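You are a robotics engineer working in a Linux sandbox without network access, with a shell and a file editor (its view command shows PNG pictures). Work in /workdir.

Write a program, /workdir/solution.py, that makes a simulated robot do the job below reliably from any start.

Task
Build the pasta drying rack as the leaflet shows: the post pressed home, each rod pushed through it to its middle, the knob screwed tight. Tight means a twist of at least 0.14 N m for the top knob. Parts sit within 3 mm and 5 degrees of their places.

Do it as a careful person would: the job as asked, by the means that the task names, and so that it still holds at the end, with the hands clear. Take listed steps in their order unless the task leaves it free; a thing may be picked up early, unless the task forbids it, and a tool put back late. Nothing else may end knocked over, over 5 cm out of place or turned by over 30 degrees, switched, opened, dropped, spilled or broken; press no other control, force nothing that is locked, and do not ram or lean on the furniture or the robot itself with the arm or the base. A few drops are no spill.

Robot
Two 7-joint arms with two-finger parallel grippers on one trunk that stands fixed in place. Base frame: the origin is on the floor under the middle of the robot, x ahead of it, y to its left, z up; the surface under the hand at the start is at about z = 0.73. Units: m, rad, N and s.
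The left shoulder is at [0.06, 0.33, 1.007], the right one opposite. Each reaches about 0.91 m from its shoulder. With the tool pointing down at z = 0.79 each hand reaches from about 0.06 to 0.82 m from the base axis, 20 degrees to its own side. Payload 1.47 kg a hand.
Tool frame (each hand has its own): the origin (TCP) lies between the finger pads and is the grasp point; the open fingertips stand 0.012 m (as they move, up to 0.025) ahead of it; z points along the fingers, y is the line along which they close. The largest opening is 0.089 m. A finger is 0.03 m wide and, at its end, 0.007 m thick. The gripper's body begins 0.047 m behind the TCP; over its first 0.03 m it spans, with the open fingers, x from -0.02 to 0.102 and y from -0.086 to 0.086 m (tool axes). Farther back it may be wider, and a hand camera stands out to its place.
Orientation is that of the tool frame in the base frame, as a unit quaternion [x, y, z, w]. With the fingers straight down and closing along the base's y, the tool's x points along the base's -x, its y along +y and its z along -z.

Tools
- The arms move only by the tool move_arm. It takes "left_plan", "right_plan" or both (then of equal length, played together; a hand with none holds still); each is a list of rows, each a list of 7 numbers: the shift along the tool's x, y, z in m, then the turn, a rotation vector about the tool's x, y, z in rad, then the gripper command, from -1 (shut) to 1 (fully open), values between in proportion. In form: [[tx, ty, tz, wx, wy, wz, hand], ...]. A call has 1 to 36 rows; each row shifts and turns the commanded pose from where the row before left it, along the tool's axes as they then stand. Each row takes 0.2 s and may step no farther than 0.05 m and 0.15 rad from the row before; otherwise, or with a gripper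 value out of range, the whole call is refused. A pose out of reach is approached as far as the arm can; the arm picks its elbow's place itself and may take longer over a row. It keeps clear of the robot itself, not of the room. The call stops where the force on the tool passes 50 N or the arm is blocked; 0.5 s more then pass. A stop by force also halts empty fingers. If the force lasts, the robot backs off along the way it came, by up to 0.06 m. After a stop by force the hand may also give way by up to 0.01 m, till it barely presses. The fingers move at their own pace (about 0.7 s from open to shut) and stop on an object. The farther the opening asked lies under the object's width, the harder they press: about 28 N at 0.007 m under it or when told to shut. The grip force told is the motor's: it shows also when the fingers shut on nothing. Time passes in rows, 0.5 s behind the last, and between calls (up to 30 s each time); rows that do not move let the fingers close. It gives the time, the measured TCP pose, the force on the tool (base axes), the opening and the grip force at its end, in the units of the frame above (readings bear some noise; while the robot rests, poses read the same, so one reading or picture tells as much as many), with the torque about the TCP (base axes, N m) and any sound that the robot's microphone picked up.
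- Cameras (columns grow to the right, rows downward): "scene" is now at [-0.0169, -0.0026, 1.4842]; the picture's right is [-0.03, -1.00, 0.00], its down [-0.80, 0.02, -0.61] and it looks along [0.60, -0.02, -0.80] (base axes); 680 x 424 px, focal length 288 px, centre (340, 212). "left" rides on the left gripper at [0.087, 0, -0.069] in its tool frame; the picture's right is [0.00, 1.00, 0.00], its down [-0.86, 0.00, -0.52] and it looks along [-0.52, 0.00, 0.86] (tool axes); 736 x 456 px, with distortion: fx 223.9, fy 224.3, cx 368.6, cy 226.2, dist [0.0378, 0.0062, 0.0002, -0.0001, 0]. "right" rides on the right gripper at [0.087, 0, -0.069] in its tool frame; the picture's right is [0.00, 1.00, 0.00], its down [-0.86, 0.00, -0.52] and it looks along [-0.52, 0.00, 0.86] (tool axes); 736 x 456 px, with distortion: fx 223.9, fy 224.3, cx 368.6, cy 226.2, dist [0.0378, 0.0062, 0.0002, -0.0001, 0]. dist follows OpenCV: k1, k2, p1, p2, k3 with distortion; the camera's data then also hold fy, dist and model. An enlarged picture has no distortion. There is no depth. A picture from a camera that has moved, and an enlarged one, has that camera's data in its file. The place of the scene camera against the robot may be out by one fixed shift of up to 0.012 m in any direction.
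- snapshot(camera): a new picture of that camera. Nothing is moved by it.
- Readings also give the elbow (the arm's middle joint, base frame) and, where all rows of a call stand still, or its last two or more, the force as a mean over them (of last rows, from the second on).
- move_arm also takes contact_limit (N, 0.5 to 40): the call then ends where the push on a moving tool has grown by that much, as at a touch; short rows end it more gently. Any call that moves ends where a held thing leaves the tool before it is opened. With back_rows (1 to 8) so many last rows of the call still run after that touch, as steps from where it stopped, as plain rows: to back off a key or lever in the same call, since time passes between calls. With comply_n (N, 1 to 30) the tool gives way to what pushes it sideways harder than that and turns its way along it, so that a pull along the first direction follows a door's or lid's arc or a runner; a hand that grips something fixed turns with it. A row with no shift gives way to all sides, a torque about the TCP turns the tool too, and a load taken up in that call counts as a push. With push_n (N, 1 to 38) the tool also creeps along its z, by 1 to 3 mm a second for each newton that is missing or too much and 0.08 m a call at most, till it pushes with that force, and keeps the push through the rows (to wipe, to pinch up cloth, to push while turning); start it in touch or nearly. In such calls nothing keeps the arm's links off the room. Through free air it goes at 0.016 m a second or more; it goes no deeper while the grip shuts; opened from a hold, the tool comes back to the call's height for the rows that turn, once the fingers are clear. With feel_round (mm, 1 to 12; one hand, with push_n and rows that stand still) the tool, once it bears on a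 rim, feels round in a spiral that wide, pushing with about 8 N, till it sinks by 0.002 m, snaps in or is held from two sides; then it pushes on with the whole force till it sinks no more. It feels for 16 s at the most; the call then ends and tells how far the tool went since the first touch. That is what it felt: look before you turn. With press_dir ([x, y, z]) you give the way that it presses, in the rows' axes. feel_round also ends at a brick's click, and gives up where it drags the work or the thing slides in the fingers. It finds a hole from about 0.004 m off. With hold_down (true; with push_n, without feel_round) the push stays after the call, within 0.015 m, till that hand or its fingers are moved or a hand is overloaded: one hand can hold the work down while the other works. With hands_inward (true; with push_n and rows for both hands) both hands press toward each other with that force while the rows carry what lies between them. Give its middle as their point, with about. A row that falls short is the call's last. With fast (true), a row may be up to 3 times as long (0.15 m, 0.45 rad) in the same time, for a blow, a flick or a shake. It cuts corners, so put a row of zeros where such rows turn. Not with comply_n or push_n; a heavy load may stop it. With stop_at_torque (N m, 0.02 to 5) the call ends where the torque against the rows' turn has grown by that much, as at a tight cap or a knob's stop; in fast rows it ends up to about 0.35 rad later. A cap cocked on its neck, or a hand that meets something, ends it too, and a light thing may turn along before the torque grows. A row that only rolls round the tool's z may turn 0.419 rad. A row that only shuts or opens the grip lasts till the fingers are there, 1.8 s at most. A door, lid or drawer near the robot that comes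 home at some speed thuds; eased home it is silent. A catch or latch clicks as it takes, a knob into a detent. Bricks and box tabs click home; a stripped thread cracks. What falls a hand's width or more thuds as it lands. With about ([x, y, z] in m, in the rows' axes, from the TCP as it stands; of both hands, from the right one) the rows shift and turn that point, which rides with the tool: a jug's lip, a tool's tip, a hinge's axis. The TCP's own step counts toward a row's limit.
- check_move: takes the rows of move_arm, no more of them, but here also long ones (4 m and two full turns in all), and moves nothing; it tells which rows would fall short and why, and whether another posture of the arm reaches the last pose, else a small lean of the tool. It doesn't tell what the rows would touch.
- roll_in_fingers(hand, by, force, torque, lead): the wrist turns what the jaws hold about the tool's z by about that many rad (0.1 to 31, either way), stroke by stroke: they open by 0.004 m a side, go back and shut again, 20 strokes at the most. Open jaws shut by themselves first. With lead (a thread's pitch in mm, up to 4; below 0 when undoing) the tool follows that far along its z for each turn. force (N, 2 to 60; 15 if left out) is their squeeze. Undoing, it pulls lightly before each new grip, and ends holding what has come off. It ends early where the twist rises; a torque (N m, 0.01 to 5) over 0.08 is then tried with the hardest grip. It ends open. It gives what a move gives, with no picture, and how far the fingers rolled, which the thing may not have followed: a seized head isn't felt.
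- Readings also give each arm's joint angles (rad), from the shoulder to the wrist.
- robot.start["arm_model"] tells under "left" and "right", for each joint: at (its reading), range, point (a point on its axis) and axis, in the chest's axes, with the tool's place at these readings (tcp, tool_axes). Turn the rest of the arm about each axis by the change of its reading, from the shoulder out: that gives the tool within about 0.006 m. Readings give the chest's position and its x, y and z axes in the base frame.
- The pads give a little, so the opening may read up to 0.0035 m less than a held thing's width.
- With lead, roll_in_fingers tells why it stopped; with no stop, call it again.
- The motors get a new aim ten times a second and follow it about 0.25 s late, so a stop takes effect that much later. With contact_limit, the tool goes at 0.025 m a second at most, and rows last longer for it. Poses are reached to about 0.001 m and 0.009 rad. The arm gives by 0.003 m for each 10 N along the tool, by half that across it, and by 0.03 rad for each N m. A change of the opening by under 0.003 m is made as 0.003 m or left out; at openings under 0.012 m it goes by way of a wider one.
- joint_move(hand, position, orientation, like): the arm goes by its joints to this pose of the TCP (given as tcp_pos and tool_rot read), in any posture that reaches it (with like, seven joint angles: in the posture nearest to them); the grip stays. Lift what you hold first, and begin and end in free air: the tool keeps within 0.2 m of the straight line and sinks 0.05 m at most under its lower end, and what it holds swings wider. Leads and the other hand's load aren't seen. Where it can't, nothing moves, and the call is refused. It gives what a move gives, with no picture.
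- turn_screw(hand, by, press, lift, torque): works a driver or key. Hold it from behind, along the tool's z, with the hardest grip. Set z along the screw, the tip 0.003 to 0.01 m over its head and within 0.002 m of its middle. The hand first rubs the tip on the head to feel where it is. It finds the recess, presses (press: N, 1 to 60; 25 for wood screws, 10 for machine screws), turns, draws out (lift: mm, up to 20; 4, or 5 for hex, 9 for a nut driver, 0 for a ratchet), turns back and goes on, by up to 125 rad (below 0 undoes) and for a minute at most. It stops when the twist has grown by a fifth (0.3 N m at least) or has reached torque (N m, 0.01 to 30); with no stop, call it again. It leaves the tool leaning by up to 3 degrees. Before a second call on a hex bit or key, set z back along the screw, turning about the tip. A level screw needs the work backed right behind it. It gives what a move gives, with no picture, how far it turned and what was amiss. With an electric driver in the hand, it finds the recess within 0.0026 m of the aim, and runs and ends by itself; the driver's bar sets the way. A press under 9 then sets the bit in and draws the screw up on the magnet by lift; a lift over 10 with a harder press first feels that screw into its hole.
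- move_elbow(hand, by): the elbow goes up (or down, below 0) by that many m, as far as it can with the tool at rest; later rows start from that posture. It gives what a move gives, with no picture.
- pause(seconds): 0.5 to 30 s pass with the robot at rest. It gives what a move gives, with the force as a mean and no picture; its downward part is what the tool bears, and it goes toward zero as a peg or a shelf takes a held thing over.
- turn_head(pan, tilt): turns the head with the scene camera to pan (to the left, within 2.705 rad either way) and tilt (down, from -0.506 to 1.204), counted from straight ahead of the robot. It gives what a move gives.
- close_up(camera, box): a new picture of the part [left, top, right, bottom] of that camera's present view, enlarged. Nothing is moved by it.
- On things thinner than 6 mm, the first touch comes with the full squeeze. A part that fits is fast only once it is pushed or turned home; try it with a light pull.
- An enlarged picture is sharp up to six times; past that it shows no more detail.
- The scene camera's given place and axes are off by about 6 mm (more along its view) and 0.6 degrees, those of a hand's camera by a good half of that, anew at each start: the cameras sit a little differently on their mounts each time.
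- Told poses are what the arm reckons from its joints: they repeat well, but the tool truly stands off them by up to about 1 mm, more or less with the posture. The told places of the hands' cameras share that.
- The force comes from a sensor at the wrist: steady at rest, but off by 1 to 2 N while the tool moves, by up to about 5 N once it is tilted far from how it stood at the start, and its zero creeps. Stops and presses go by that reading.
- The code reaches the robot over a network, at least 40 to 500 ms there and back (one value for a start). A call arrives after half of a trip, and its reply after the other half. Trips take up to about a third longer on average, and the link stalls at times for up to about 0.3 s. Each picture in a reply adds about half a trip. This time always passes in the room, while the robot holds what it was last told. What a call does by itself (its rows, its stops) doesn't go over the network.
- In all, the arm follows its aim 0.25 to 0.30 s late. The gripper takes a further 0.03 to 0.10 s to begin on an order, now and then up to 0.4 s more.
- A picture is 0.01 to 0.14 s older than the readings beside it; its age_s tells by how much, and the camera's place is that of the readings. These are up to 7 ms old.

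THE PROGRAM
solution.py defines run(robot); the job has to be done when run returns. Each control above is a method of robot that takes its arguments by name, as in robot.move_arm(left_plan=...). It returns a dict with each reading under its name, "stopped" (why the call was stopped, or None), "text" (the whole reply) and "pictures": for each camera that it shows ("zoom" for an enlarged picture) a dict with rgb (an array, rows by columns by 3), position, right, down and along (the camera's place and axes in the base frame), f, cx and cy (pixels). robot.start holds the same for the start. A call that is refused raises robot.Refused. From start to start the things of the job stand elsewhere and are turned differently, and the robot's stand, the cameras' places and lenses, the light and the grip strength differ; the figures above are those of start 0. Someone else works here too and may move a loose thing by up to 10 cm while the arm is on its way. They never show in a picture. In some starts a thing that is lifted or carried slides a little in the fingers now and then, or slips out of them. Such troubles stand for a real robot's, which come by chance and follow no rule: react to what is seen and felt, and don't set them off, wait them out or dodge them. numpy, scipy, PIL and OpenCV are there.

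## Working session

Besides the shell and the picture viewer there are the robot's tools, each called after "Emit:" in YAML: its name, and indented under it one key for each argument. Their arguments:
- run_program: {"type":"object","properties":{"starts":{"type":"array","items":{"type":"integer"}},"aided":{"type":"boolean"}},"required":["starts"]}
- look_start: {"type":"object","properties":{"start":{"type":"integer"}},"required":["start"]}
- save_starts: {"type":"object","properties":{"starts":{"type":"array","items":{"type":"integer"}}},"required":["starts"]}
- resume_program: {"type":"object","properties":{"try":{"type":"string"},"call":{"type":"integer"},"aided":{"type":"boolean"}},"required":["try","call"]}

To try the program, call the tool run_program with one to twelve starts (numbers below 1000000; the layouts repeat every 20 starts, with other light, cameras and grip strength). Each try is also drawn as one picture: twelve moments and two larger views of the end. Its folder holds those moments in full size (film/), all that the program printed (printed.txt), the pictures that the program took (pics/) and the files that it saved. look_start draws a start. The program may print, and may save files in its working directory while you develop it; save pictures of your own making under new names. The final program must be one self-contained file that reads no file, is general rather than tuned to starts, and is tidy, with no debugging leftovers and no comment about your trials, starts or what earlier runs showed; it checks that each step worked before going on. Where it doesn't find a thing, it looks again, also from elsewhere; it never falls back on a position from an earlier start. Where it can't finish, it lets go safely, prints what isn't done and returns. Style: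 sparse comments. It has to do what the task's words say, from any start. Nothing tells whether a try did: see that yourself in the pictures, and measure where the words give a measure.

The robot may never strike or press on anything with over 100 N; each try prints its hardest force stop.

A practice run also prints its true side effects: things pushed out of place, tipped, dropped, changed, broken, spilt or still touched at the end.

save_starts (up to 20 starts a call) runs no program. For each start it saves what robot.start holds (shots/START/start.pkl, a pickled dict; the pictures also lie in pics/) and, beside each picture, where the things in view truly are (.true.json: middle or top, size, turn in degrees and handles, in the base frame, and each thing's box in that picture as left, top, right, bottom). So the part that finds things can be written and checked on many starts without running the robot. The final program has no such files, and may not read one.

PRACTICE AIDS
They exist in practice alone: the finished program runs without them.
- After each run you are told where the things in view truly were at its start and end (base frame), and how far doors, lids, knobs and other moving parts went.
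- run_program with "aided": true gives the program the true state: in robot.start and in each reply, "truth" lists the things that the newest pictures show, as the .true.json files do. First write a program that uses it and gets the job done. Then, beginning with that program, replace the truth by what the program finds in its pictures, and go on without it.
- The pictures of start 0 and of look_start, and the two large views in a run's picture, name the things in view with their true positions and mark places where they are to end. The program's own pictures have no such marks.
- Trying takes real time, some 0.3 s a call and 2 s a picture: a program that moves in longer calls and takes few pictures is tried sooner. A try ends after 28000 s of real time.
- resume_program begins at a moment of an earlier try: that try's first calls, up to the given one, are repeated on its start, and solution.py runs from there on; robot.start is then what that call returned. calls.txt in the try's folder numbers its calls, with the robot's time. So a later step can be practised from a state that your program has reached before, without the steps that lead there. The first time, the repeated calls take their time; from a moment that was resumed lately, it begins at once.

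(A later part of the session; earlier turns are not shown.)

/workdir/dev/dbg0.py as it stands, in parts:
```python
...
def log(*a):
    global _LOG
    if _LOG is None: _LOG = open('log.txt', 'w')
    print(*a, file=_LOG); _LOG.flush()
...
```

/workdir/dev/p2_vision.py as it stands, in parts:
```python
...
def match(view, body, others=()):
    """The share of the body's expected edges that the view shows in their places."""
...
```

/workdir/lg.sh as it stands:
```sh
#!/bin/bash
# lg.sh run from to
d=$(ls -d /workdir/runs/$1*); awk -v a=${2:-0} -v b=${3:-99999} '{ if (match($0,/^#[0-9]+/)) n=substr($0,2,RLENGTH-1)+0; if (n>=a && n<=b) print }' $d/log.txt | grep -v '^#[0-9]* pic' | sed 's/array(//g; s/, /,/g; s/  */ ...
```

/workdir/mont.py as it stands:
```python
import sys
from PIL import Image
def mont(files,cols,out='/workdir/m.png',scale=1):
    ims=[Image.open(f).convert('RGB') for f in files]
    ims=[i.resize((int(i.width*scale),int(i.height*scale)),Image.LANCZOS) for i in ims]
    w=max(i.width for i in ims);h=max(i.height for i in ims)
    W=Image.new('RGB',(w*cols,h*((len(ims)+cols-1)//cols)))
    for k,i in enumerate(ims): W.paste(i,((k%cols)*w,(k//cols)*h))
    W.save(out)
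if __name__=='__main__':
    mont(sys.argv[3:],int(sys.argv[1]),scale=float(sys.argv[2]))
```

View /workdir/m.png

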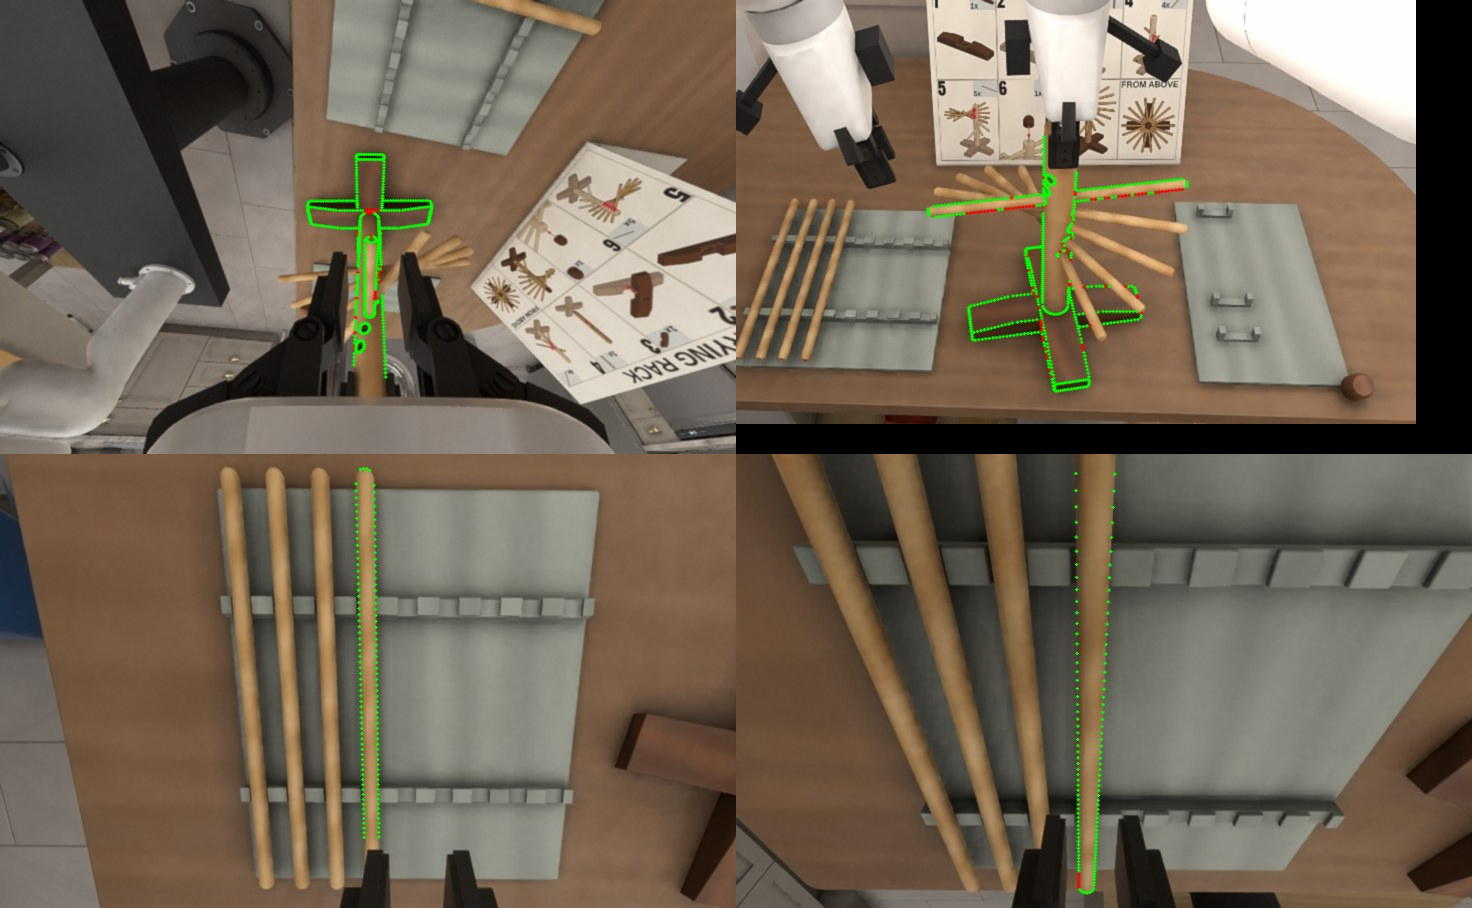

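```bash
cd /workdir && ./lg.sh 021_start19 267 273 260; ./lg.sh 021_start19 307 327 260; python3 mont.py 2 1 runs/021_start19/film/10_659s.png runs/021_start19/film/11_740s.png
```

```text
 rod offset 2 [-0.13 -0.03 0.32 0.18 -0.22 0. ] at [ 0.5394 -0.0054 0.9213] rack [538.99 -5.65 729.71 0.13 0.03 135.83] true [0.54,-0.004,0.921]
 d030 offset [[0.93,0.9,0.88,0.85],[0.88,0.93,0.91,0.69]]
== step 7 rod 4 after call 267 cpu 29 wall 755
#268 t=505.0 R n=1 p=[0.5392,-0.0057,1.047] F=[-0.45,-0.13,0.76] T=[0.03,-0.04,0.0] op=0.0481/0.0 q=[0.9,0.4,-0.4,1.3,0.2,1.4,2.0] ey=-0.22 
#269 t=506.8 R n=5 p=[0.5399,-0.0059,1.0471] F=[-0.46,-0.05,0.59] T=[0.0,-0.06,0.0] op=0.0481/0.1 q=[0.9,0.4,-0.4,1.3,0.1,1.4,1.6] ey=-0.22 
 trim [ 0.29 -0.2 0.61 0.04 -0.16 0.25]
#270 t=508.0 R n=1 p=[0.5398,-0.0059,1.047] F=[-0.39,0.03,0.7] T=[-0.01,-0.07,0.01] op=0.036/28.1 q=[0.9,0.4,-0.4,1.3,0.1,1.4,1.6] ey=-0.22 
#271 t=510.5 R n=8 p=[0.5396,-0.0058,1.0469] F=[-0.7,0.0,2.8] T=[0.01,-0.02,0.17] op=0.036/27.6 q=[0.9,0.4,-0.4,1.3,0.2,1.4,2.0] ey=-0.22 
#272 t=514.1 L n=14 p=[0.5157,0.2331,0.9467] F=[0.7,1.0,-0.7] T=[-0.14,0.06,-0.05] op=0.0191/0.0 q=[2.5,0.3,-2.3,2.4,0.2,0.6,0.1] ey=0.27 
 rod offset 3 [ 0.19 -0.17 1.24 0.11 0.09 -0. ] at [ 0.5389 -0.0045 0.9407] rack [539.06 -5.61 729.72 0.07 0.02 116.4 ] true [0.539,-0.003,0.94]
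 d035 offset [[0.89,0.92,0.85,0.93],[0.89,0.92,0.87,0.82]]
== step 8 rod 5 after call 308 cpu 33 wall 927
#309 t=582.4 R n=1 p=[0.5398,-0.0057,1.0452] F=[-0.62,-0.2,1.45] T=[0.05,-0.09,0.02] op=0.0481/0.0 q=[0.9,0.4,-0.4,1.3,0.2,1.4,2.0] ey=-0.22 
#310 t=584.3 R n=5 p=[0.5398,-0.0065,1.0473] F=[-0.5,-0.09,0.63] T=[0.04,-0.07,0.0] op=0.0481/0.0 q=[0.9,0.4,-0.4,1.3,0.1,1.4,1.6] ey=-0.22 
#311 t=585.7 R n=3 p=[0.5396,-0.0055,1.047] F=[-0.46,-0.23,0.63] T=[0.05,-0.06,0.0] op=0.0481/0.1 q=[0.9,0.4,-0.4,1.3,0.1,1.4,1.6] ey=-0.22 
 trim [-0.08 -0.26 0.72 -0.02 -0.26 -0.01]
#312 t=587.1 R n=1 p=[0.5398,-0.0052,1.0487] F=[-0.53,-0.25,1.76] T=[0.09,-0.04,0.0] op=0.036/27.6 q=[0.9,0.4,-0.4,1.3,0.1,1.5,1.6] ey=-0.22 
#313 t=589.6 R n=8 p=[0.5394,-0.0055,1.0482] F=[-1.0,-0.5,6.2] T=[0.05,0.0,0.29] op=0.0357/28.1 q=[0.9,0.4,-0.4,1.3,0.1,1.5,2.0] ey=-0.22 
#314 t=593.2 L n=14 p=[0.5142,0.2615,0.945] F=[0.8,1.3,-0.8] T=[-0.19,0.06,-0.08] op=0.0191/0.1 q=[2.5,0.3,-2.3,2.4,0.3,0.6,-0.0] ey=0.27 
 examine rod ([590.7 ,293.61,753.19, 69.15, 69.18, 69.38]),[0.5907,0.2936,0.7532]))
#317 t=597.1 L n=5 p=[0.5821,0.2949,0.8375] F=[0.8,1.0,-0.9] T=[-0.15,0.13,0.01] op=0.0191/0.1 q=[2.6,-0.6,-2.4,1.8,-0.4,1.2,0.3] ey=0.40 
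#319 t=600.9 L n=4 contact_limit=6 p=[0.5689,0.2943,0.7762] F=[0.6,1.1,-0.8] T=[-0.17,0.11,0.02] op=0.0191/0.1 q=[2.6,-0.7,-2.5,1.8,-0.5,1.0,0.4] ey=0.41 
#320 t=602.0 L n=1 p=[0.5683,0.2947,0.7758] F=[0.58,1.22,-0.97] T=[-0.2,0.11,0.02] op=0.0151/0.0 q=[2.6,-0.7,-2.5,1.8,-0.5,1.0,0.4] ey=0.41 
#321 t=603.4 L n=3 contact_limit=6 p=[0.5672,0.2948,0.7701] F=[0.7,1.1,-0.7] T=[-0.16,0.11,0.01] op=0.0151/0.0 q=[2.6,-0.7,-2.5,1.8,-0.5,1.0,0.4] ey=0.41 
#322 t=604.6 L n=1 p=[0.5671,0.2948,0.7701] F=[0.72,1.12,-0.72] T=[-0.16,0.09,0.01] op=0.0116/27.4 q=[2.6,-0.7,-2.5,1.9,-0.5,1.0,0.4] ey=0.41 
 held [ 25.73 1.48 10.85 -77.64 77.4 -63.21]
 d036 take [[0.96],[0.93]]
#323 t=610.4 L n=25 p=[0.5221,0.1744,0.9754] F=[0.6,1.5,-0.9] T=[-0.24,0.07,-0.03] op=0.0116/28.4 q=[2.5,-0.0,-2.2,2.0,0.2,1.0,1.8] ey=0.32 
#324 t=611.9 L n=3 p=[0.5226,0.1641,0.9762] F=[0.53,1.11,-1.12] T=[-0.21,0.06,-0.03] op=0.0116/28.0 q=[2.5,-0.0,-2.2,2.0,0.2,1.0,1.9] ey=0.32 
 sight: held moved [ 1.7 -1.44 -0.61 1.74 0.24 0.15] rack [538.97 -5.51 730.24 0.06 0.02 100.66]
 d037 sight [[0.85,0.95,0.7,0.9],[0.0,0.78,0.78,0.9],[0.9,0.86,0.86,0.72]]
```

View /workdir/m.png

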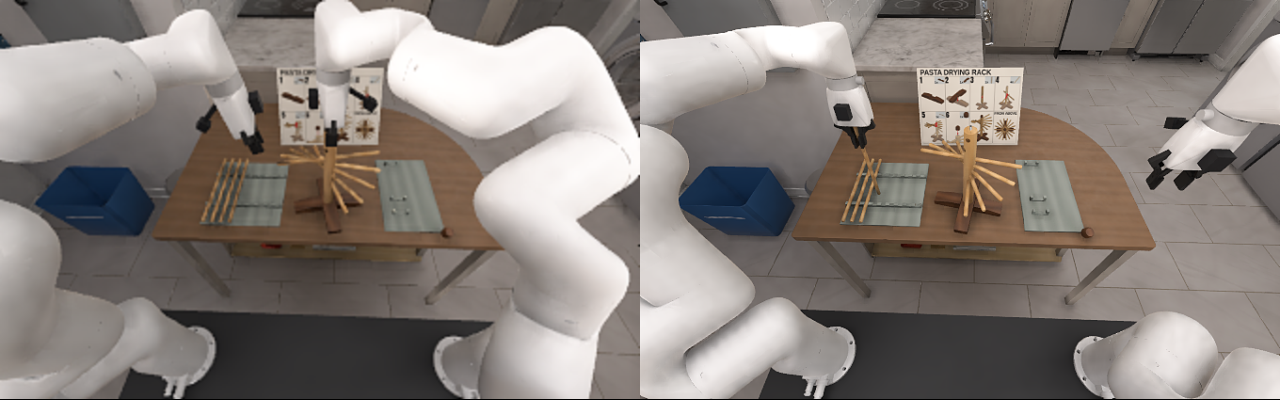

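```bash
cd /workdir && cat > dev/slips.py <<'E'
import re,sys,glob,numpy as np
for d in sorted(glob.glob('runs/%s_*'%sys.argv[1])):
    step='';n=0
    for l in open(d+'/log.txt'):
        m=re.match(r'#(\d+)',l)
        if m:n=int(m.group(1))
        if l.startswith('== step'): step=l.split(' after')[0][8:]
        m=re.search(r'(held moved|in hand) \[([^\]]*)\]',l)
        if m:
            v=np.array(m.group(2).split(),float)
            if np.abs(v[:3]).max()>3.5 or np.abs(v[3:]).max()>1.6: print(d[5:],step,n,m.group(1),v)
        if 'left the tool' in l or 'TROUBLE' in l: print(d[5:],step,n,l.strip()[:130] if 'TROUBLE' in l else 'LEFT TOOL '+re.search(r'p=\[[^\]]*\]',l).group(0)+re.search(r'in row \d+',l).group(0)+re.search(r' n=\d+',l).group(0))
E
python3 dev/slips.py 021
```

```text
021_start0 0 lay the lower foot 23 in hand [-3.73  0.24 -0.01  0.5  -0.38  0.07]
021_start0 1 fit the cross foot 70 LEFT TOOL p=[0.5929, -0.4675, 0.8445]in row 5 n=23
021_start0 5 rod 2 205 held moved [ 0.8   0.67 13.41 -0.19 -0.2   0.08]
021_start0 5 rod 2 209 held moved [-6.000e-02 -2.600e-01 -1.351e+01  8.000e-02  1.200e-01 -1.000e-02]
021_start0 8 rod 5 355 held moved [ 0.06  0.32  4.29  0.26 -0.08  0.01]
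021_start0 12 rod 9 528 LEFT TOOL p=[0.5386, 0.2044, 1.0842]in row 22 n=28
021_start0 12 rod 9 551 TROUBLE in examine the left hand fell short by 0.176 m (out of reach)
021_start0 12 rod 9 577 TROUBLE in examine the left hand fell short by 0.010 m (out of reach)
021_start0 12 rod 9 602 TROUBLE in examine the left hand fell short by 0.177 m (out of reach)
021_start0 12 rod 9 627 TROUBLE in examine the left hand fell short by 0.177 m (out of reach)
021_start1 5 rod 2 176 held moved [ 0.02  0.07 14.7   0.1   0.05 -0.  ]
021_start1 11 rod 8 461 TROUBLE in sight the rack is not where it was
021_start1 12 rod 9 543 held moved [ -0.93   1.08 -14.71  -0.09   0.33  -0.09]
021_start11 16 look the rack over 617 TROUBLE in rod_offset the left hand fell short by 0.380 m (out of reach)
021_start11 16 look the rack over 642 TROUBLE in rod_offset the left hand fell short by 0.351 m (out of reach)
021_start14 6 rod 3 240 held moved [-0.28  0.42 11.12  0.19  0.06 -0.03]
021_start15 7 rod 4 278 held moved [-0.16  0.75  7.62  0.3   0.07 -0.02]
021_start15 8 rod 5 329 held moved [-0.79  0.25 -9.94 -0.2   0.08 -0.07]
021_start15 11 rod 8 473 held moved [ -0.67   0.66 -20.56  -0.2    0.04  -0.06]
021_start15 13 check the rods 569 TROUBLE in trim the right hand fell short by 0.010 m (out of reach)
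021_start15 13 check the rods 587 TROUBLE in trim the right hand fell short by 0.012 m (stopped in row 3 (right hand): the force on the tool passed its limit at 52 
021_start15 13 check the rods 606 TROUBLE in trim the right hand fell short by 0.015 m (stopped in row 3 (right hand): the force on the tool passed its limit at 52 
021_start15 13 check the rods 625 TROUBLE in trim the right hand fell short by 0.010 m (out of reach)
021_start15 13 check the rods 644 TROUBLE in trim the right hand fell short by 0.016 m (stopped in row 3 (right hand): the force on the tool passed its limit at 54 
021_start19 0 lay the lower foot 20 in hand [1.33 4.78 0.68 0.56 0.32 0.61]
021_start19 8 rod 5 327 held moved [ 1.7  -1.44 -0.61  1.74  0.24  0.15]
021_start2 4 rod 1 129 LEFT TOOL p=[0.6171, 0.0753, 0.9303]in row 7 n=22
021_start2 6 rod 3 417 held moved [ 1.24 -0.54  9.11  1.49  1.35  0.04]
021_start2 6 rod 3 435 TROUBLE in sight the rod has slipped
021_start2 6 rod 3 558 held moved [-0.59  0.76 15.2   0.17 -0.11 -0.05]
021_start2 6 rod 3 562 held moved [ 9.000e-02 -1.900e-01 -1.475e+01  2.800e-01  6.000e-02  1.000e-02]
021_start2 8 rod 5 664 held moved [-0.    0.51 11.58  0.35 -0.09  0.  ]
021_start2 10 rod 7 749 held moved [ 0.7  -2.85 -0.1   4.78  0.04  0.07]
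021_start2 15 screw the knob tight 1152 in hand [ 0.8   0.59 -5.27  0.32  0.69  0.  ]
021_start3 2 stand the post in the feet 93 in hand [-0.93 -3.34 -1.43 -1.31  0.27  1.72]
021_start3 4 rod 1 136 held moved [ 1.12 -1.57 -0.74  2.41 -0.1   0.11]
021_start3 5 rod 2 182 held moved [ 0.03  0.45  5.98  0.09 -0.07  0.  ]
021_start3 8 rod 5 309 held moved [-0.83 -2.16  0.12  1.8   1.38 -0.11]
021_start3 8 rod 5 313 TROUBLE in sight the rod has slipped
021_start3 8 rod 5 354 held moved [-0.23 -0.65 -0.31  2.52 -0.02 -0.02]
021_start3 12 rod 9 539 LEFT TOOL p=[0.4686, 0.3632, 0.9068]in row 6 n=28
021_start4 6 rod 3 238 held moved [-0.48  0.11 11.66  0.05  0.17 -0.06]
021_start4 6 rod 3 242 held moved [ 1.400e-01 -2.500e-01 -1.196e+01  1.000e-01 -2.000e-02  1.000e-02]
021_start4 7 rod 4 286 held moved [-0.95  0.78  4.69  0.17  0.1  -0.08]
021_start4 7 rod 4 290 held moved [-0.27  0.13 -4.32 -0.11 -0.01 -0.02]
021_start4 8 rod 5 337 held moved [ 0.000e+00  4.200e-01  1.012e+01  2.000e-02  1.000e-02 -0.000e+00]
021_start4 16 look the rack over 630 TROUBLE in trim the right hand fell short by 0.015 m (stopped in row 3 (right hand): the force on the tool passed its limit at 56 
021_start4 16 look the rack over 649 TROUBLE in trim the right hand fell short by 0.014 m (stopped in row 3 (right hand): the force on the tool passed its limit at 54 
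021_start4 16 look the rack over 667 TROUBLE in trim the right hand fell short by 0.013 m (stopped in row 3 (right hand): the force on the tool passed its limit at 52 
021_start4 16 look the rack over 683 TROUBLE in trim the right hand fell short by 0.018 m (stopped in row 4 (right hand): the force on the tool passed its limit at 52 
021_start5 1 fit the cross foot 64 LEFT TOOL p=[0.6014, -0.4698, 0.8448]in row 7 n=23
021_start5 5 rod 2 206 held moved [-0.32  0.32 14.05  0.02 -0.02 -0.03]
021_start5 5 rod 2 210 held moved [ 1.500e-01 -2.300e-01 -1.258e+01  1.700e-01 -1.000e-02  1.000e-02]
021_start5 6 rod 3 247 held moved [  1.02  -0.8  -19.99  -0.33   0.1    0.1 ]
021_start5 15 screw the knob tight 678 TROUBLE in examine the right hand fell short by 0.058 m (stopped in row 13 (right hand): the arm was blocked (hand on something ou
021_start8 2 stand the post in the feet 91 TROUBLE in examine the right hand fell short by 0.011 m (out of reach)
021_start8 2 stand the post in the feet 109 TROUBLE in examine the right hand fell short by 0.013 m (out of reach)
021_start8 2 stand the post in the feet 127 TROUBLE in examine the right hand fell short by 0.012 m (out of reach)
021_start8 2 stand the post in the feet 145 TROUBLE in examine the right hand fell short by 0.013 m (out of reach)
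021_start8 2 stand the post in the feet 163 TROUBLE in examine the right hand fell short by 0.011 m (out of reach)
021_start9 5 rod 2 174 held moved [ 0.58 -0.05  9.57 -0.06 -0.05  0.05]
021_start9 5 rod 2 178 held moved [-0.15  0.07 -9.73  0.09 -0.07 -0.01]
021_start9 8 rod 5 318 held moved [ 0.22  0.26  8.39  0.24 -0.23  0.03]
021_start9 11 rod 8 451 TROUBLE in sight the rack is not where it was
021_start9 12 rod 9 527 held moved [ 0.51  0.89 -4.22 -0.05 -0.23 -0.06]
021_start9 16 look the rack over 633 TROUBLE in rod_offset the left hand fell short by 0.392 m (out of reach)
021_start9 16 look the rack over 648 TROUBLE in find_rack the rack can't be made out
021_start9 16 look the rack over 655 TROUBLE in find_rack the rack can't be made out
021_start9 16 look the rack over 662 TROUBLE in find_rack the rack can't be made out
021_start9 16 look the rack over 669 TROUBLE in find_rack the rack can't be made out
```

```bash
cd /workdir && ./lg.sh 021_start0 58 92 240; echo; ./lg.sh 021_start5 55 85 240
```

```text
#58 t=128.1 R n=16 p=[0.3896,-0.4489,1.0494] F=[-0.7,-0.4,0.0] T=[0.06,-0.12,-0.01] op=0.0888/0.0 q=[-0.5,-0.4,0.1,2.2,0.1,1.4,-0.4] ey=-0.29 
#59 t=131.5 joint_move R n=0 p=[0.39,-0.4485,1.0491] F=[-0.7,-0.7,0.3] T=[0.11,-0.11,0.0] op=0.0888/0.0 q=[0.8,-0.7,-0.8,2.2,-0.5,1.5,0.2] ey=-0.48 
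 calib [560.99 -61.82 729.2 0.03 0.01 -4.5 ] {'left': [-1.21, 1.03, 2.9 , 0.16, 0.2 , 0.09]),'right': [ 0.56,-0.17,-3.8 , 0.37, 0.04, 0.21]),'scene': [-2.35,-3.3 ,-6.83,-0.87,-0.12,-0.18])}
 calib [0.97,0.94,0.96,0.97,0.97,0.97,0.97,0.94,0.96,0.97,0.97]
== step 1 fit the cross foot after call 60 cpu 5 wall 123
#63 t=137.5 R n=7 p=[0.561,-0.4979,0.9244] F=[-0.5,-0.2,0.1] T=[0.03,-0.08,0.0] op=0.0888/0.1 q=[1.4,-0.7,-1.6,2.1,-0.7,0.8,-0.2] ey=-0.53 
 examine cross foot ([ 637.61,-466.08, 735.33, 6.2 , -0.76, 20.76]),[ 0.6377,-0.4677, 0.7502]))
#66 t=141.9 R n=4 p=[0.5951,-0.4923,0.8307] F=[-0.6,-0.4,0.4] T=[0.06,-0.11,-0.01] op=0.0888/0.0 q=[1.9,-0.9,-2.0,1.7,-0.8,1.1,-0.2] ey=-0.54 
#68 t=146.3 R n=5 contact_limit=6 p=[0.5947,-0.4847,0.7607] F=[-0.3,-0.5,0.1] T=[0.08,-0.06,-0.01] op=0.0888/0.1 q=[2.0,-1.0,-2.1,1.8,-0.9,1.0,-0.2] ey=-0.55 
#69 t=148.4 R n=1 p=[0.5946,-0.485,0.7604] F=[-0.47,-0.62,0.13] T=[0.08,-0.13,-0.01] op=0.046/27.9 q=[2.0,-1.0,-2.1,1.8,-0.9,1.0,-0.2] ey=-0.55 
 held [ 45.96 0.45 27.01 179.8 0.16 0.11]
 d003 take [[0.96],[0.95]]
#70 t=150.4 R n=23 p=[0.5929,-0.4675,0.8445] F=[-0.6,-0.4,-0.1] T=[0.07,-0.1,-0.01] op=0.0/21.4 q=[1.9,-0.8,-2.0,1.8,-0.8,1.1,-0.2] ey=-0.53 ['stopped in row 5 (right hand): the held thing left the tool; the commanded pose is now the measur
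#71 t=151.8 pause L n=0 seconds=0.5 p=[0.3912,0.4501,1.0494] F=[0.58,0.05,-0.22] T=[-0.01,0.08,-0.01] op=0.0888/0.1 q=[0.8,-0.7,-0.8,2.2,-0.5,1.5,0.2] ey=0.48 
#71 t=151.8 pause R n=0 seconds=0.5 p=[0.593,-0.4673,0.8446] F=[-0.69,-0.35,0.08] T=[0.04,-0.11,-0.01] op=0.0/21.7 q=[1.9,-0.8,-2.0,1.8,-0.8,1.1,-0.2] ey=-0.53 
#72 t=153.2 pause L n=0 seconds=0.5 p=[0.3912,0.4501,1.0494] F=[0.59,0.02,-0.23] T=[-0.03,0.1,-0.01] op=0.0888/0.1 q=[0.8,-0.7,-0.8,2.2,-0.5,1.5,0.2] ey=0.48 
#72 t=153.2 pause R n=0 seconds=0.5 p=[0.593,-0.4673,0.8446] F=[-0.71,-0.33,0.05] T=[0.07,-0.11,-0.02] op=0.0/21.4 q=[1.9,-0.8,-2.0,1.8,-0.8,1.1,-0.2] ey=-0.53 
#73 t=154.8 R n=1 p=[0.593,-0.4673,0.8446] F=[-0.73,-0.34,0.03] T=[0.06,-0.12,-0.02] op=0.02/0.0 q=[1.9,-0.8,-2.0,1.8,-0.8,1.1,-0.2] ey=-0.53 
#74 t=156.1 R n=2 p=[0.5926,-0.4738,0.9036] F=[-0.8,-0.4,-0.2] T=[0.06,-0.13,-0.02] op=0.02/0.1 q=[1.9,-0.8,-1.9,1.7,-0.7,1.2,-0.3] ey=-0.52 
#75 t=159.2 R n=10 p=[0.3892,-0.4497,1.0488] F=[-0.5,-0.3,0.2] T=[0.06,-0.1,0.0] op=0.02/0.0 q=[0.8,-0.7,-0.8,2.2,-0.5,1.5,0.2] ey=-0.48 
 find rack [561.28 -61.78 729.03 0. -0.03 -4.49]
 d004 rack [[0.97]]
#80 t=166.2 R n=7 p=[0.5575,-0.4995,0.923] F=[-0.8,-0.5,0.4] T=[0.07,-0.11,0.01] op=0.0884/0.0 q=[1.4,-0.7,-1.6,2.1,-0.7,0.8,-0.2] ey=-0.52 
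 examine cross foot ([ 636.94,-470.54, 734.53, 6.11, -0.73, 17.15]),[ 0.637 ,-0.4721, 0.7494]))
#83 t=170.4 R n=4 p=[0.5942,-0.4937,0.8297] F=[-0.5,-0.6,-0.2] T=[0.08,-0.1,-0.02] op=0.0884/0.1 q=[1.9,-0.9,-2.0,1.8,-0.7,1.1,-0.2] ey=-0.54 
#85 t=174.8 R n=5 contact_limit=6 p=[0.5936,-0.4865,0.7597] F=[-0.5,-0.5,0.4] T=[0.08,-0.1,-0.01] op=0.0884/0.1 q=[2.0,-1.0,-2.1,1.8,-0.8,1.0,-0.1] ey=-0.55 
#86 t=176.9 R n=1 p=[0.5935,-0.4867,0.7602] F=[-0.52,-0.31,0.55] T=[0.05,-0.21,0.01] op=0.046/27.1 q=[2.0,-1.0,-2.1,1.8,-0.8,1.0,-0.1] ey=-0.55 
 held [ 45.1 0.05 27.2 179.84 -0.13 0.09]
 d005 take [[0.95],[0.94]]
#87 t=182.5 R n=23 p=[0.558,-0.1069,0.8051] F=[-0.8,-0.7,-1.5] T=[0.04,-0.13,-0.01] op=0.046/27.7 q=[2.6,-1.0,-1.9,1.8,-1.0,1.1,-0.4] ey=-0.42 
 in hand [-2.66 -0.03 0.36 -0.34 -0.35 -0.28]
 d006 inhand [[0.89]]
#89 t=185.0 R n=4 p=[0.5588,-0.1043,0.7914] F=[-0.36,-0.56,-1.94] T=[0.04,-0.06,0.0] op=0.046/27.2 q=[2.6,-1.0,-1.9,1.8,-1.0,1.1,-0.4] ey=-0.42 
#90 t=186.5 R n=3 p=[0.5588,-0.1043,0.7919] F=[-0.37,-0.63,-1.7] T=[0.04,-0.04,0.0] op=0.046/27.9 q=[2.6,-1.0,-1.9,1.8,-1.0,1.1,-0.4] ey=-0.42 
 trim [-0.27 0.57 0.18 -0.07 0.03 0.01]
 sight: held moved [ 2.39 -0.18 0.12 -0. 0.55 0.08] rack [560.85 -62.39 728.77 0.07 -0.01 -4.51]
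 d007 sight [[0.84,0.93],[0.94,0.79]]

#57 t=116.9 R n=7 p=[0.5647,-0.5177,0.9199] F=[-0.3,-0.2,0.0] T=[0.03,-0.05,0.03] op=0.0888/0.0 q=[1.4,-0.4,-1.7,2.2,-0.7,0.5,0.4] ey=-0.46 
 examine cross foot ([ 652.78,-532.79, 734.03, 1.15, -8.43, 165.21]),[ 0.6528,-0.5343, 0.749 ]))
#60 t=121.1 R n=5 p=[0.6097,-0.5306,0.8309] F=[0.0,-0.8,0.3] T=[0.1,-0.01,0.0] op=0.0888/0.1 q=[2.0,-0.8,-2.1,1.6,-0.7,1.1,0.3] ey=-0.53 
#62 t=125.3 R n=4 contact_limit=6 p=[0.6103,-0.5237,0.7623] F=[-0.1,-0.3,0.5] T=[0.04,-0.02,0.0] op=0.0888/0.1 q=[2.1,-0.9,-2.2,1.7,-0.8,1.0,0.3] ey=-0.54 
#63 t=127.5 R n=1 p=[0.6098,-0.5241,0.7622] F=[-0.12,-0.27,0.64] T=[0.0,-0.08,-0.01] op=0.0461/27.5 q=[2.1,-0.9,-2.2,1.7,-0.8,1.0,0.3] ey=-0.54 
 held [ 44.96 0.38 26.55 -0.12 -179.82 0.05]
 d003 take [[0.94],[0.95]]
#64 t=129.8 R n=23 p=[0.6014,-0.4698,0.8448] F=[-0.1,0.0,0.3] T=[0.02,-0.01,-0.01] op=0.0/21.1 q=[2.0,-0.8,-2.0,1.8,-0.7,1.1,0.2] ey=-0.52 ['stopped in row 7 (right hand): the held thing left the tool; the commanded pose is now the measured
#65 t=131.2 pause L n=0 seconds=0.5 p=[0.3908,0.4516,1.0491] F=[-0.24,0.01,-0.17] T=[-0.01,-0.03,0.0] op=0.0888/0.0 q=[0.8,-0.7,-0.8,2.2,-0.5,1.5,0.2] ey=0.48 
#65 t=131.2 pause R n=0 seconds=0.5 p=[0.6014,-0.4699,0.8447] F=[-0.23,-0.2,0.23] T=[0.04,-0.01,0.0] op=0.0/20.5 q=[2.0,-0.8,-2.0,1.8,-0.7,1.1,0.2] ey=-0.52 
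#66 t=132.6 pause L n=0 seconds=0.5 p=[0.3908,0.4516,1.0491] F=[-0.25,0.0,-0.16] T=[-0.02,-0.04,-0.01] op=0.0888/0.0 q=[0.8,-0.7,-0.8,2.2,-0.5,1.5,0.2] ey=0.48 
#66 t=132.6 pause R n=0 seconds=0.5 p=[0.6014,-0.4699,0.8447] F=[-0.18,-0.24,0.2] T=[0.04,-0.03,-0.01] op=0.0/20.6 q=[2.0,-0.8,-2.0,1.8,-0.7,1.1,0.2] ey=-0.52 
#67 t=134.0 R n=1 p=[0.6014,-0.4699,0.8447] F=[-0.2,-0.26,0.2] T=[0.04,-0.02,-0.01] op=0.0199/0.2 q=[2.0,-0.8,-2.0,1.8,-0.7,1.1,0.2] ey=-0.52 
#68 t=135.3 R n=2 p=[0.6013,-0.4752,0.9041] F=[0.0,-0.6,-0.2] T=[0.08,-0.01,0.0] op=0.0199/0.1 q=[1.9,-0.7,-2.0,1.7,-0.6,1.2,0.1] ey=-0.51 
#69 t=139.0 R n=10 p=[0.3906,-0.4501,1.0493] F=[0.0,-0.4,0.3] T=[0.06,-0.01,0.01] op=0.0199/0.1 q=[0.8,-0.7,-0.8,2.2,-0.5,1.5,0.2] ey=-0.48 
 find rack [ 555.19 -105.59 729.45 -0.06 -0.02 175.27]
 d004 rack [[0.97]]
#74 t=145.8 R n=7 p=[0.5471,-0.5647,0.9213] F=[-0.3,-0.3,0.0] T=[0.05,-0.04,0.04] op=0.0888/0.1 q=[1.3,-0.6,-1.7,2.2,-0.8,0.6,0.1] ey=-0.50 
 examine cross foot ([ 637.03,-570.4 , 727.85, -0.26, 1.49, 178.67]),[ 0.637 ,-0.5701, 0.7428]))
#77 t=149.8 R n=4 p=[0.5933,-0.5673,0.8247] F=[-0.3,-0.7,0.0] T=[0.09,-0.04,0.0] op=0.0888/0.2 q=[1.9,-0.8,-2.1,1.7,-0.8,1.1,0.1] ey=-0.54 
 held None
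 d005 bad_take [[0.93],[0.07]]
#79 t=152.5 R n=6 p=[0.5506,-0.5618,0.9123] F=[-0.3,-0.2,0.4] T=[0.02,-0.02,0.02] op=0.0888/0.1 q=[1.3,-0.6,-1.7,2.2,-0.8,0.6,0.1] ey=-0.50 
#82 t=156.4 R n=3 p=[0.4768,-0.5561,0.9248] F=[0.0,0.0,-0.1] T=[0.01,-0.02,0.01] op=0.0888/0.1 q=[0.9,-0.6,-1.4,2.3,-0.7,0.8,-0.0] ey=-0.49 
 examine cross foot ([ 546.92,-559.43, 728.84, -4.74, 0.53, -1.29]),[ 0.5471,-0.5582, 0.7438]))
#85 t=161.2 R n=4 p=[0.5033,-0.5505,0.826] F=[-0.1,-0.2,0.3] T=[0.03,-0.03,0.0] op=0.0888/0.0 q=[1.7,-0.6,-2.0,2.1,-0.8,0.9,0.1] ey=-0.51 
```

```bash
cd /workdir && python3 mont.py 2 1.2 runs/021_start0/film/11*.png runs/021_start3/film/11*.png runs/021_start1/film/11*.png runs/021_start5/film/11*.png; ./lg.sh 021_start3 535 580 200
```

```text
#535 t=845.5 L n=4 contact_limit=6 p=[0.4704,0.363,0.7761] F=[-1.1,-0.5,1.2] T=[0.07,-0.18,0.0] op=0.0191/0.0 q=[1.9,-0.9,-1.8,2.2,-0.9,1.1,0.6] ey=0.54 
#536 t=846.7 L n=1 p=[0.4704,0.3631,0.7762] F=[-1.05,-0.42,1.17] T=[0.08,-0.17,0.0] op=0.0151/0.0 q=[1.9,-0.9,-1.8,2.2,-0.9,1.1,0.6] ey=0.54 
#537 t=847.7 L n=2 contact_limit=6 p=[0.469,0.3631,0.7702] F=[-0.7,-0.6,1.0] T=[0.1,-0.13,-0.01] op=0.0151/0.1 q=[1.9,-0.9,-1.9,2.2,-0.9,1.1,0.6] ey=0.54 
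#538 t=848.6 L n=1 p=[0.4689,0.3631,0.7702] F=[-0.71,-0.61,1.09] T=[0.09,-0.15,0.0] op=0.0116/27.1 q=[1.9,-0.9,-1.9,2.2,-0.9,1.1,0.6] ey=0.54 
 held [ 24.04 0.62 11.53 -77.33 77.79 -63.49]
 d062 take [[0.96],[0.95]]
#539 t=850.8 L n=28 p=[0.4686,0.3632,0.9068] F=[-0.7,-0.2,1.1] T=[0.04,-0.13,0.0] op=0.0/19.9 q=[1.7,-0.7,-1.5,2.1,-0.7,1.4,0.5] ey=0.52 ['stopped in row 6 (left hand): the held thing left the tool; t
#540 t=851.9 pause L n=0 seconds=0.5 p=[0.4685,0.3632,0.9067] F=[-0.79,-0.19,1.01] T=[0.03,-0.15,0.0] op=0.0/19.4 q=[1.7,-0.7,-1.5,2.1,-0.7,1.4,0.5] ey=0.52 
#540 t=851.9 pause R n=0 seconds=0.5 p=[0.4862,-0.063,1.0474] F=[-1.2,0.1,0.56] T=[-0.01,-0.21,0.09] op=0.036/26.1 q=[0.7,0.1,-0.2,1.7,0.0,1.3,2.0] ey=-0.29 
#541 t=853.0 L n=1 p=[0.4686,0.3632,0.9067] F=[-0.81,-0.21,0.99] T=[0.05,-0.15,0.0] op=0.02/0.1 q=[1.7,-0.7,-1.5,2.1,-0.7,1.4,0.5] ey=0.52 
#542 t=854.0 L n=2 p=[0.4803,0.3637,0.9652] F=[-0.8,-0.2,0.8] T=[0.04,-0.14,0.0] op=0.02/0.0 q=[1.7,-0.7,-1.4,2.0,-0.6,1.5,0.4] ey=0.51 
#543 t=855.7 L n=6 p=[0.3897,0.4495,1.0498] F=[-0.6,-0.8,1.3] T=[0.12,-0.08,0.01] op=0.02/0.1 q=[1.1,-1.0,-0.9,2.2,-0.7,1.7,0.4] ey=0.55 
#544 t=856.8 joint_move L n=0 p=[0.3903,0.4488,1.0498] F=[-0.9,-0.4,1.1] T=[0.05,-0.14,0.0] op=0.02/0.0 q=[0.8,-0.7,-0.8,2.2,-0.5,1.5,0.2] ey=0.48 
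#545 t=857.9 pause L n=0 seconds=0.5 p=[0.3902,0.4491,1.05] F=[-0.95,-0.25,1.03] T=[0.04,-0.14,0.0] op=0.02/0.1 q=[0.8,-0.8,-0.8,2.2,-0.5,1.5,0.2] ey=0.48 
#545 t=857.9 pause R n=0 seconds=0.5 p=[0.4862,-0.063,1.0474] F=[-1.82,0.01,0.33] T=[0.0,-0.23,0.07] op=0.036/27.0 q=[0.7,0.1,-0.2,1.7,0.0,1.3,2.0] ey=-0.29 
#546 t=858.8 R n=1 p=[0.4862,-0.063,1.0475] F=[-1.59,0.02,0.32] T=[-0.03,-0.22,-0.01] op=0.0563/0.1 q=[0.7,0.1,-0.2,1.7,0.0,1.3,2.0] ey=-0.29 
#547 t=859.8 R n=2 p=[0.4859,-0.0637,1.1069] F=[-1.4,0.1,0.3] T=[-0.01,-0.22,0.02] op=0.0563/0.1 q=[0.7,0.1,-0.2,1.5,0.0,1.5,2.0] ey=-0.28 
#548 t=863.3 R n=15 p=[0.39,-0.4509,1.0498] F=[-1.7,-0.1,0.5] T=[0.01,-0.26,0.0] op=0.0563/0.1 q=[0.6,-0.6,-0.7,2.2,-0.4,1.5,0.1] ey=-0.44 
#549 t=864.3 joint_move R n=0 p=[0.39,-0.4506,1.0498] F=[-1.5,0.7,0.5] T=[-0.1,-0.22,0.0] op=0.0563/0.1 q=[0.8,-0.7,-0.8,2.2,-0.5,1.5,0.2] ey=-0.48 
 find rack [486.23 -63.43 729.95 0.03 0. 15.6 ]
 d063 rack [[0.89,0.87,0.81]]
#552 t=869.1 R n=15 p=[0.4848,-0.0635,1.1083] F=[-1.3,0.3,0.5] T=[-0.03,-0.2,-0.01] op=0.0653/0.1 q=[0.8,0.1,-0.3,1.5,0.0,1.5,2.0] ey=-0.28 
#553 t=872.1 R n=4 contact_limit=6 p=[0.4855,-0.064,1.0481] F=[-1.1,0.5,0.2] T=[-0.09,-0.18,0.0] op=0.0653/0.1 q=[0.8,0.1,-0.3,1.7,0.0,1.3,2.0] ey=-0.29 
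#554 t=873.3 R n=3 p=[0.4856,-0.0641,1.0483] F=[-1.11,0.53,0.28] T=[-0.07,-0.19,0.0] op=0.0653/0.1 q=[0.8,0.1,-0.3,1.7,0.0,1.3,2.0] ey=-0.29 
#555 t=874.4 R n=3 p=[0.4856,-0.0641,1.0482] F=[-1.13,0.54,0.25] T=[-0.1,-0.16,0.0] op=0.0653/0.0 q=[0.8,0.1,-0.3,1.7,0.0,1.3,2.0] ey=-0.29 
#556 t=875.6 R n=3 p=[0.4857,-0.0629,1.0472] F=[-1.27,0.26,0.16] T=[-0.04,-0.2,0.0] op=0.0653/0.1 q=[0.8,0.1,-0.3,1.7,0.0,1.3,2.0] ey=-0.28 
 trim [-0.74 0.5 0.75 -0.16 -0.01 -0.24]
#557 t=877.2 R n=1 p=[0.4863,-0.0631,1.0471] F=[-1.98,-0.04,0.43] T=[-0.01,-0.25,-0.01] op=0.036/26.9 q=[0.8,0.1,-0.3,1.7,0.0,1.3,2.0] ey=-0.28 
#558 t=878.4 R n=3 p=[0.4862,-0.063,1.0471] F=[-2.0,-0.4,2.6] T=[-0.03,-0.23,0.22] op=0.036/27.4 q=[0.8,0.1,-0.3,1.7,0.0,1.3,2.0] ey=-0.28 
#560 t=882.6 L n=13 p=[0.2676,0.0528,0.9577] F=[-1.0,-0.3,0.7] T=[0.07,-0.15,0.04] op=0.02/0.0 q=[1.6,-0.8,-0.7,2.7,-0.4,0.9,-0.4] ey=0.51 
 examine rod None
 d064 bad_examine [[0.88,0.87,0.81]]
#562 t=886.8 L n=13 p=[0.3808,0.3669,0.9569] F=[-1.0,-0.3,1.0] T=[0.04,-0.11,0.01] op=0.02/0.1 q=[0.6,-1.0,-0.7,2.8,-0.7,1.0,0.4] ey=0.48 
 examine rod ([451.72,362.8 ,753.99, 68.79, 69.02, 69.68]),[0.4517,0.3628,0.754 ]))
#565 t=890.0 L n=5 p=[0.4429,0.3627,0.8387] F=[-1.2,-0.5,0.9] T=[0.08,-0.19,-0.01] op=0.02/0.1 q=[1.3,0.2,-1.4,2.3,0.3,1.0,-0.3] ey=0.27 
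#567 t=893.2 L n=4 contact_limit=6 p=[0.4313,0.363,0.7767] F=[-1.2,0.0,1.9] T=[0.07,-0.18,0.01] op=0.02/0.1 q=[1.0,0.4,-1.1,2.4,0.5,0.8,-0.4] ey=0.24 
#568 t=894.2 L n=1 p=[0.4312,0.3629,0.7767] F=[-1.11,-0.25,1.45] T=[0.07,-0.2,0.01] op=0.0148/0.1 q=[1.0,0.4,-1.1,2.4,0.5,0.8,-0.4] ey=0.24 
#569 t=895.2 L n=2 contact_limit=6 p=[0.4315,0.363,0.7766] F=[-0.9,-0.3,1.3] T=[0.06,-0.17,0.01] op=0.0148/0.0 q=[1.0,0.4,-1.1,2.4,0.5,0.8,-0.4] ey=0.24 ['stopped in row 2 (left hand): touch']
#570 t=896.5 L n=1 p=[0.4316,0.3631,0.7767] F=[-1.01,-0.26,1.46] T=[0.05,-0.17,0.01] op=0.0188/0.1 q=[1.0,0.4,-1.1,2.4,0.5,0.8,-0.4] ey=0.24 
#571 t=897.4 L n=2 p=[0.4432,0.3628,0.8355] F=[-1.3,-0.8,1.0] T=[0.13,-0.21,-0.01] op=0.0188/0.1 q=[1.2,0.2,-1.3,2.3,0.3,1.0,-0.3] ey=0.27 
 held None
 d065 bad_take [[0.96],[0.95]]
#572 t=899.4 L n=6 p=[0.3794,0.3631,0.957] F=[-1.1,-0.6,0.9] T=[0.08,-0.13,0.02] op=0.0188/0.1 q=[2.3,0.9,-2.5,2.8,0.7,1.0,-0.7] ey=0.16 
 examine rod ([452.03,363.02,754.28, 69.14, 69.37, 69.46]),[0.452 ,0.363 ,0.7543]))
#575 t=902.4 L n=5 p=[0.4446,0.3634,0.8394] F=[-1.1,-0.8,0.8] T=[0.11,-0.19,-0.02] op=0.0188/0.1 q=[1.7,-0.3,-1.8,2.3,-0.4,1.0,0.2] ey=0.43 
#577 t=905.7 L n=4 contact_limit=6 p=[0.4319,0.362,0.7768] F=[-1.0,-0.5,0.9] T=[0.09,-0.19,0.0] op=0.0188/0.1 q=[1.9,-0.5,-2.0,2.4,-0.6,0.9,0.4] ey=0.45 
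#578 t=907.0 L n=1 p=[0.4317,0.3619,0.7768] F=[-0.97,-0.45,1.17] T=[0.06,-0.16,0.0] op=0.0148/0.0 q=[1.9,-0.5,-2.0,2.4,-0.6,0.9,0.4] ey=0.45 
#579 t=908.0 L n=2 contact_limit=6 p=[0.4319,0.3617,0.7767] F=[-1.0,-0.6,1.2] T=[0.09,-0.18,0.0] op=0.0148/0.1 q=[1.9,-0.5,-2.0,2.4,-0.6,0.9,0.4] ey=0.46 ['stopped in row 2 (left hand): touch']
#580 t=909.2 L n=1 p=[0.432,0.3628,0.7767] F=[-0.93,-0.56,1.28] T=[0.1,-0.16,-0.01] op=0.0191/0.0 q=[1.9,-0.5,-2.0,2.4,-0.6,0.9,0.4] ey=0.46 
```

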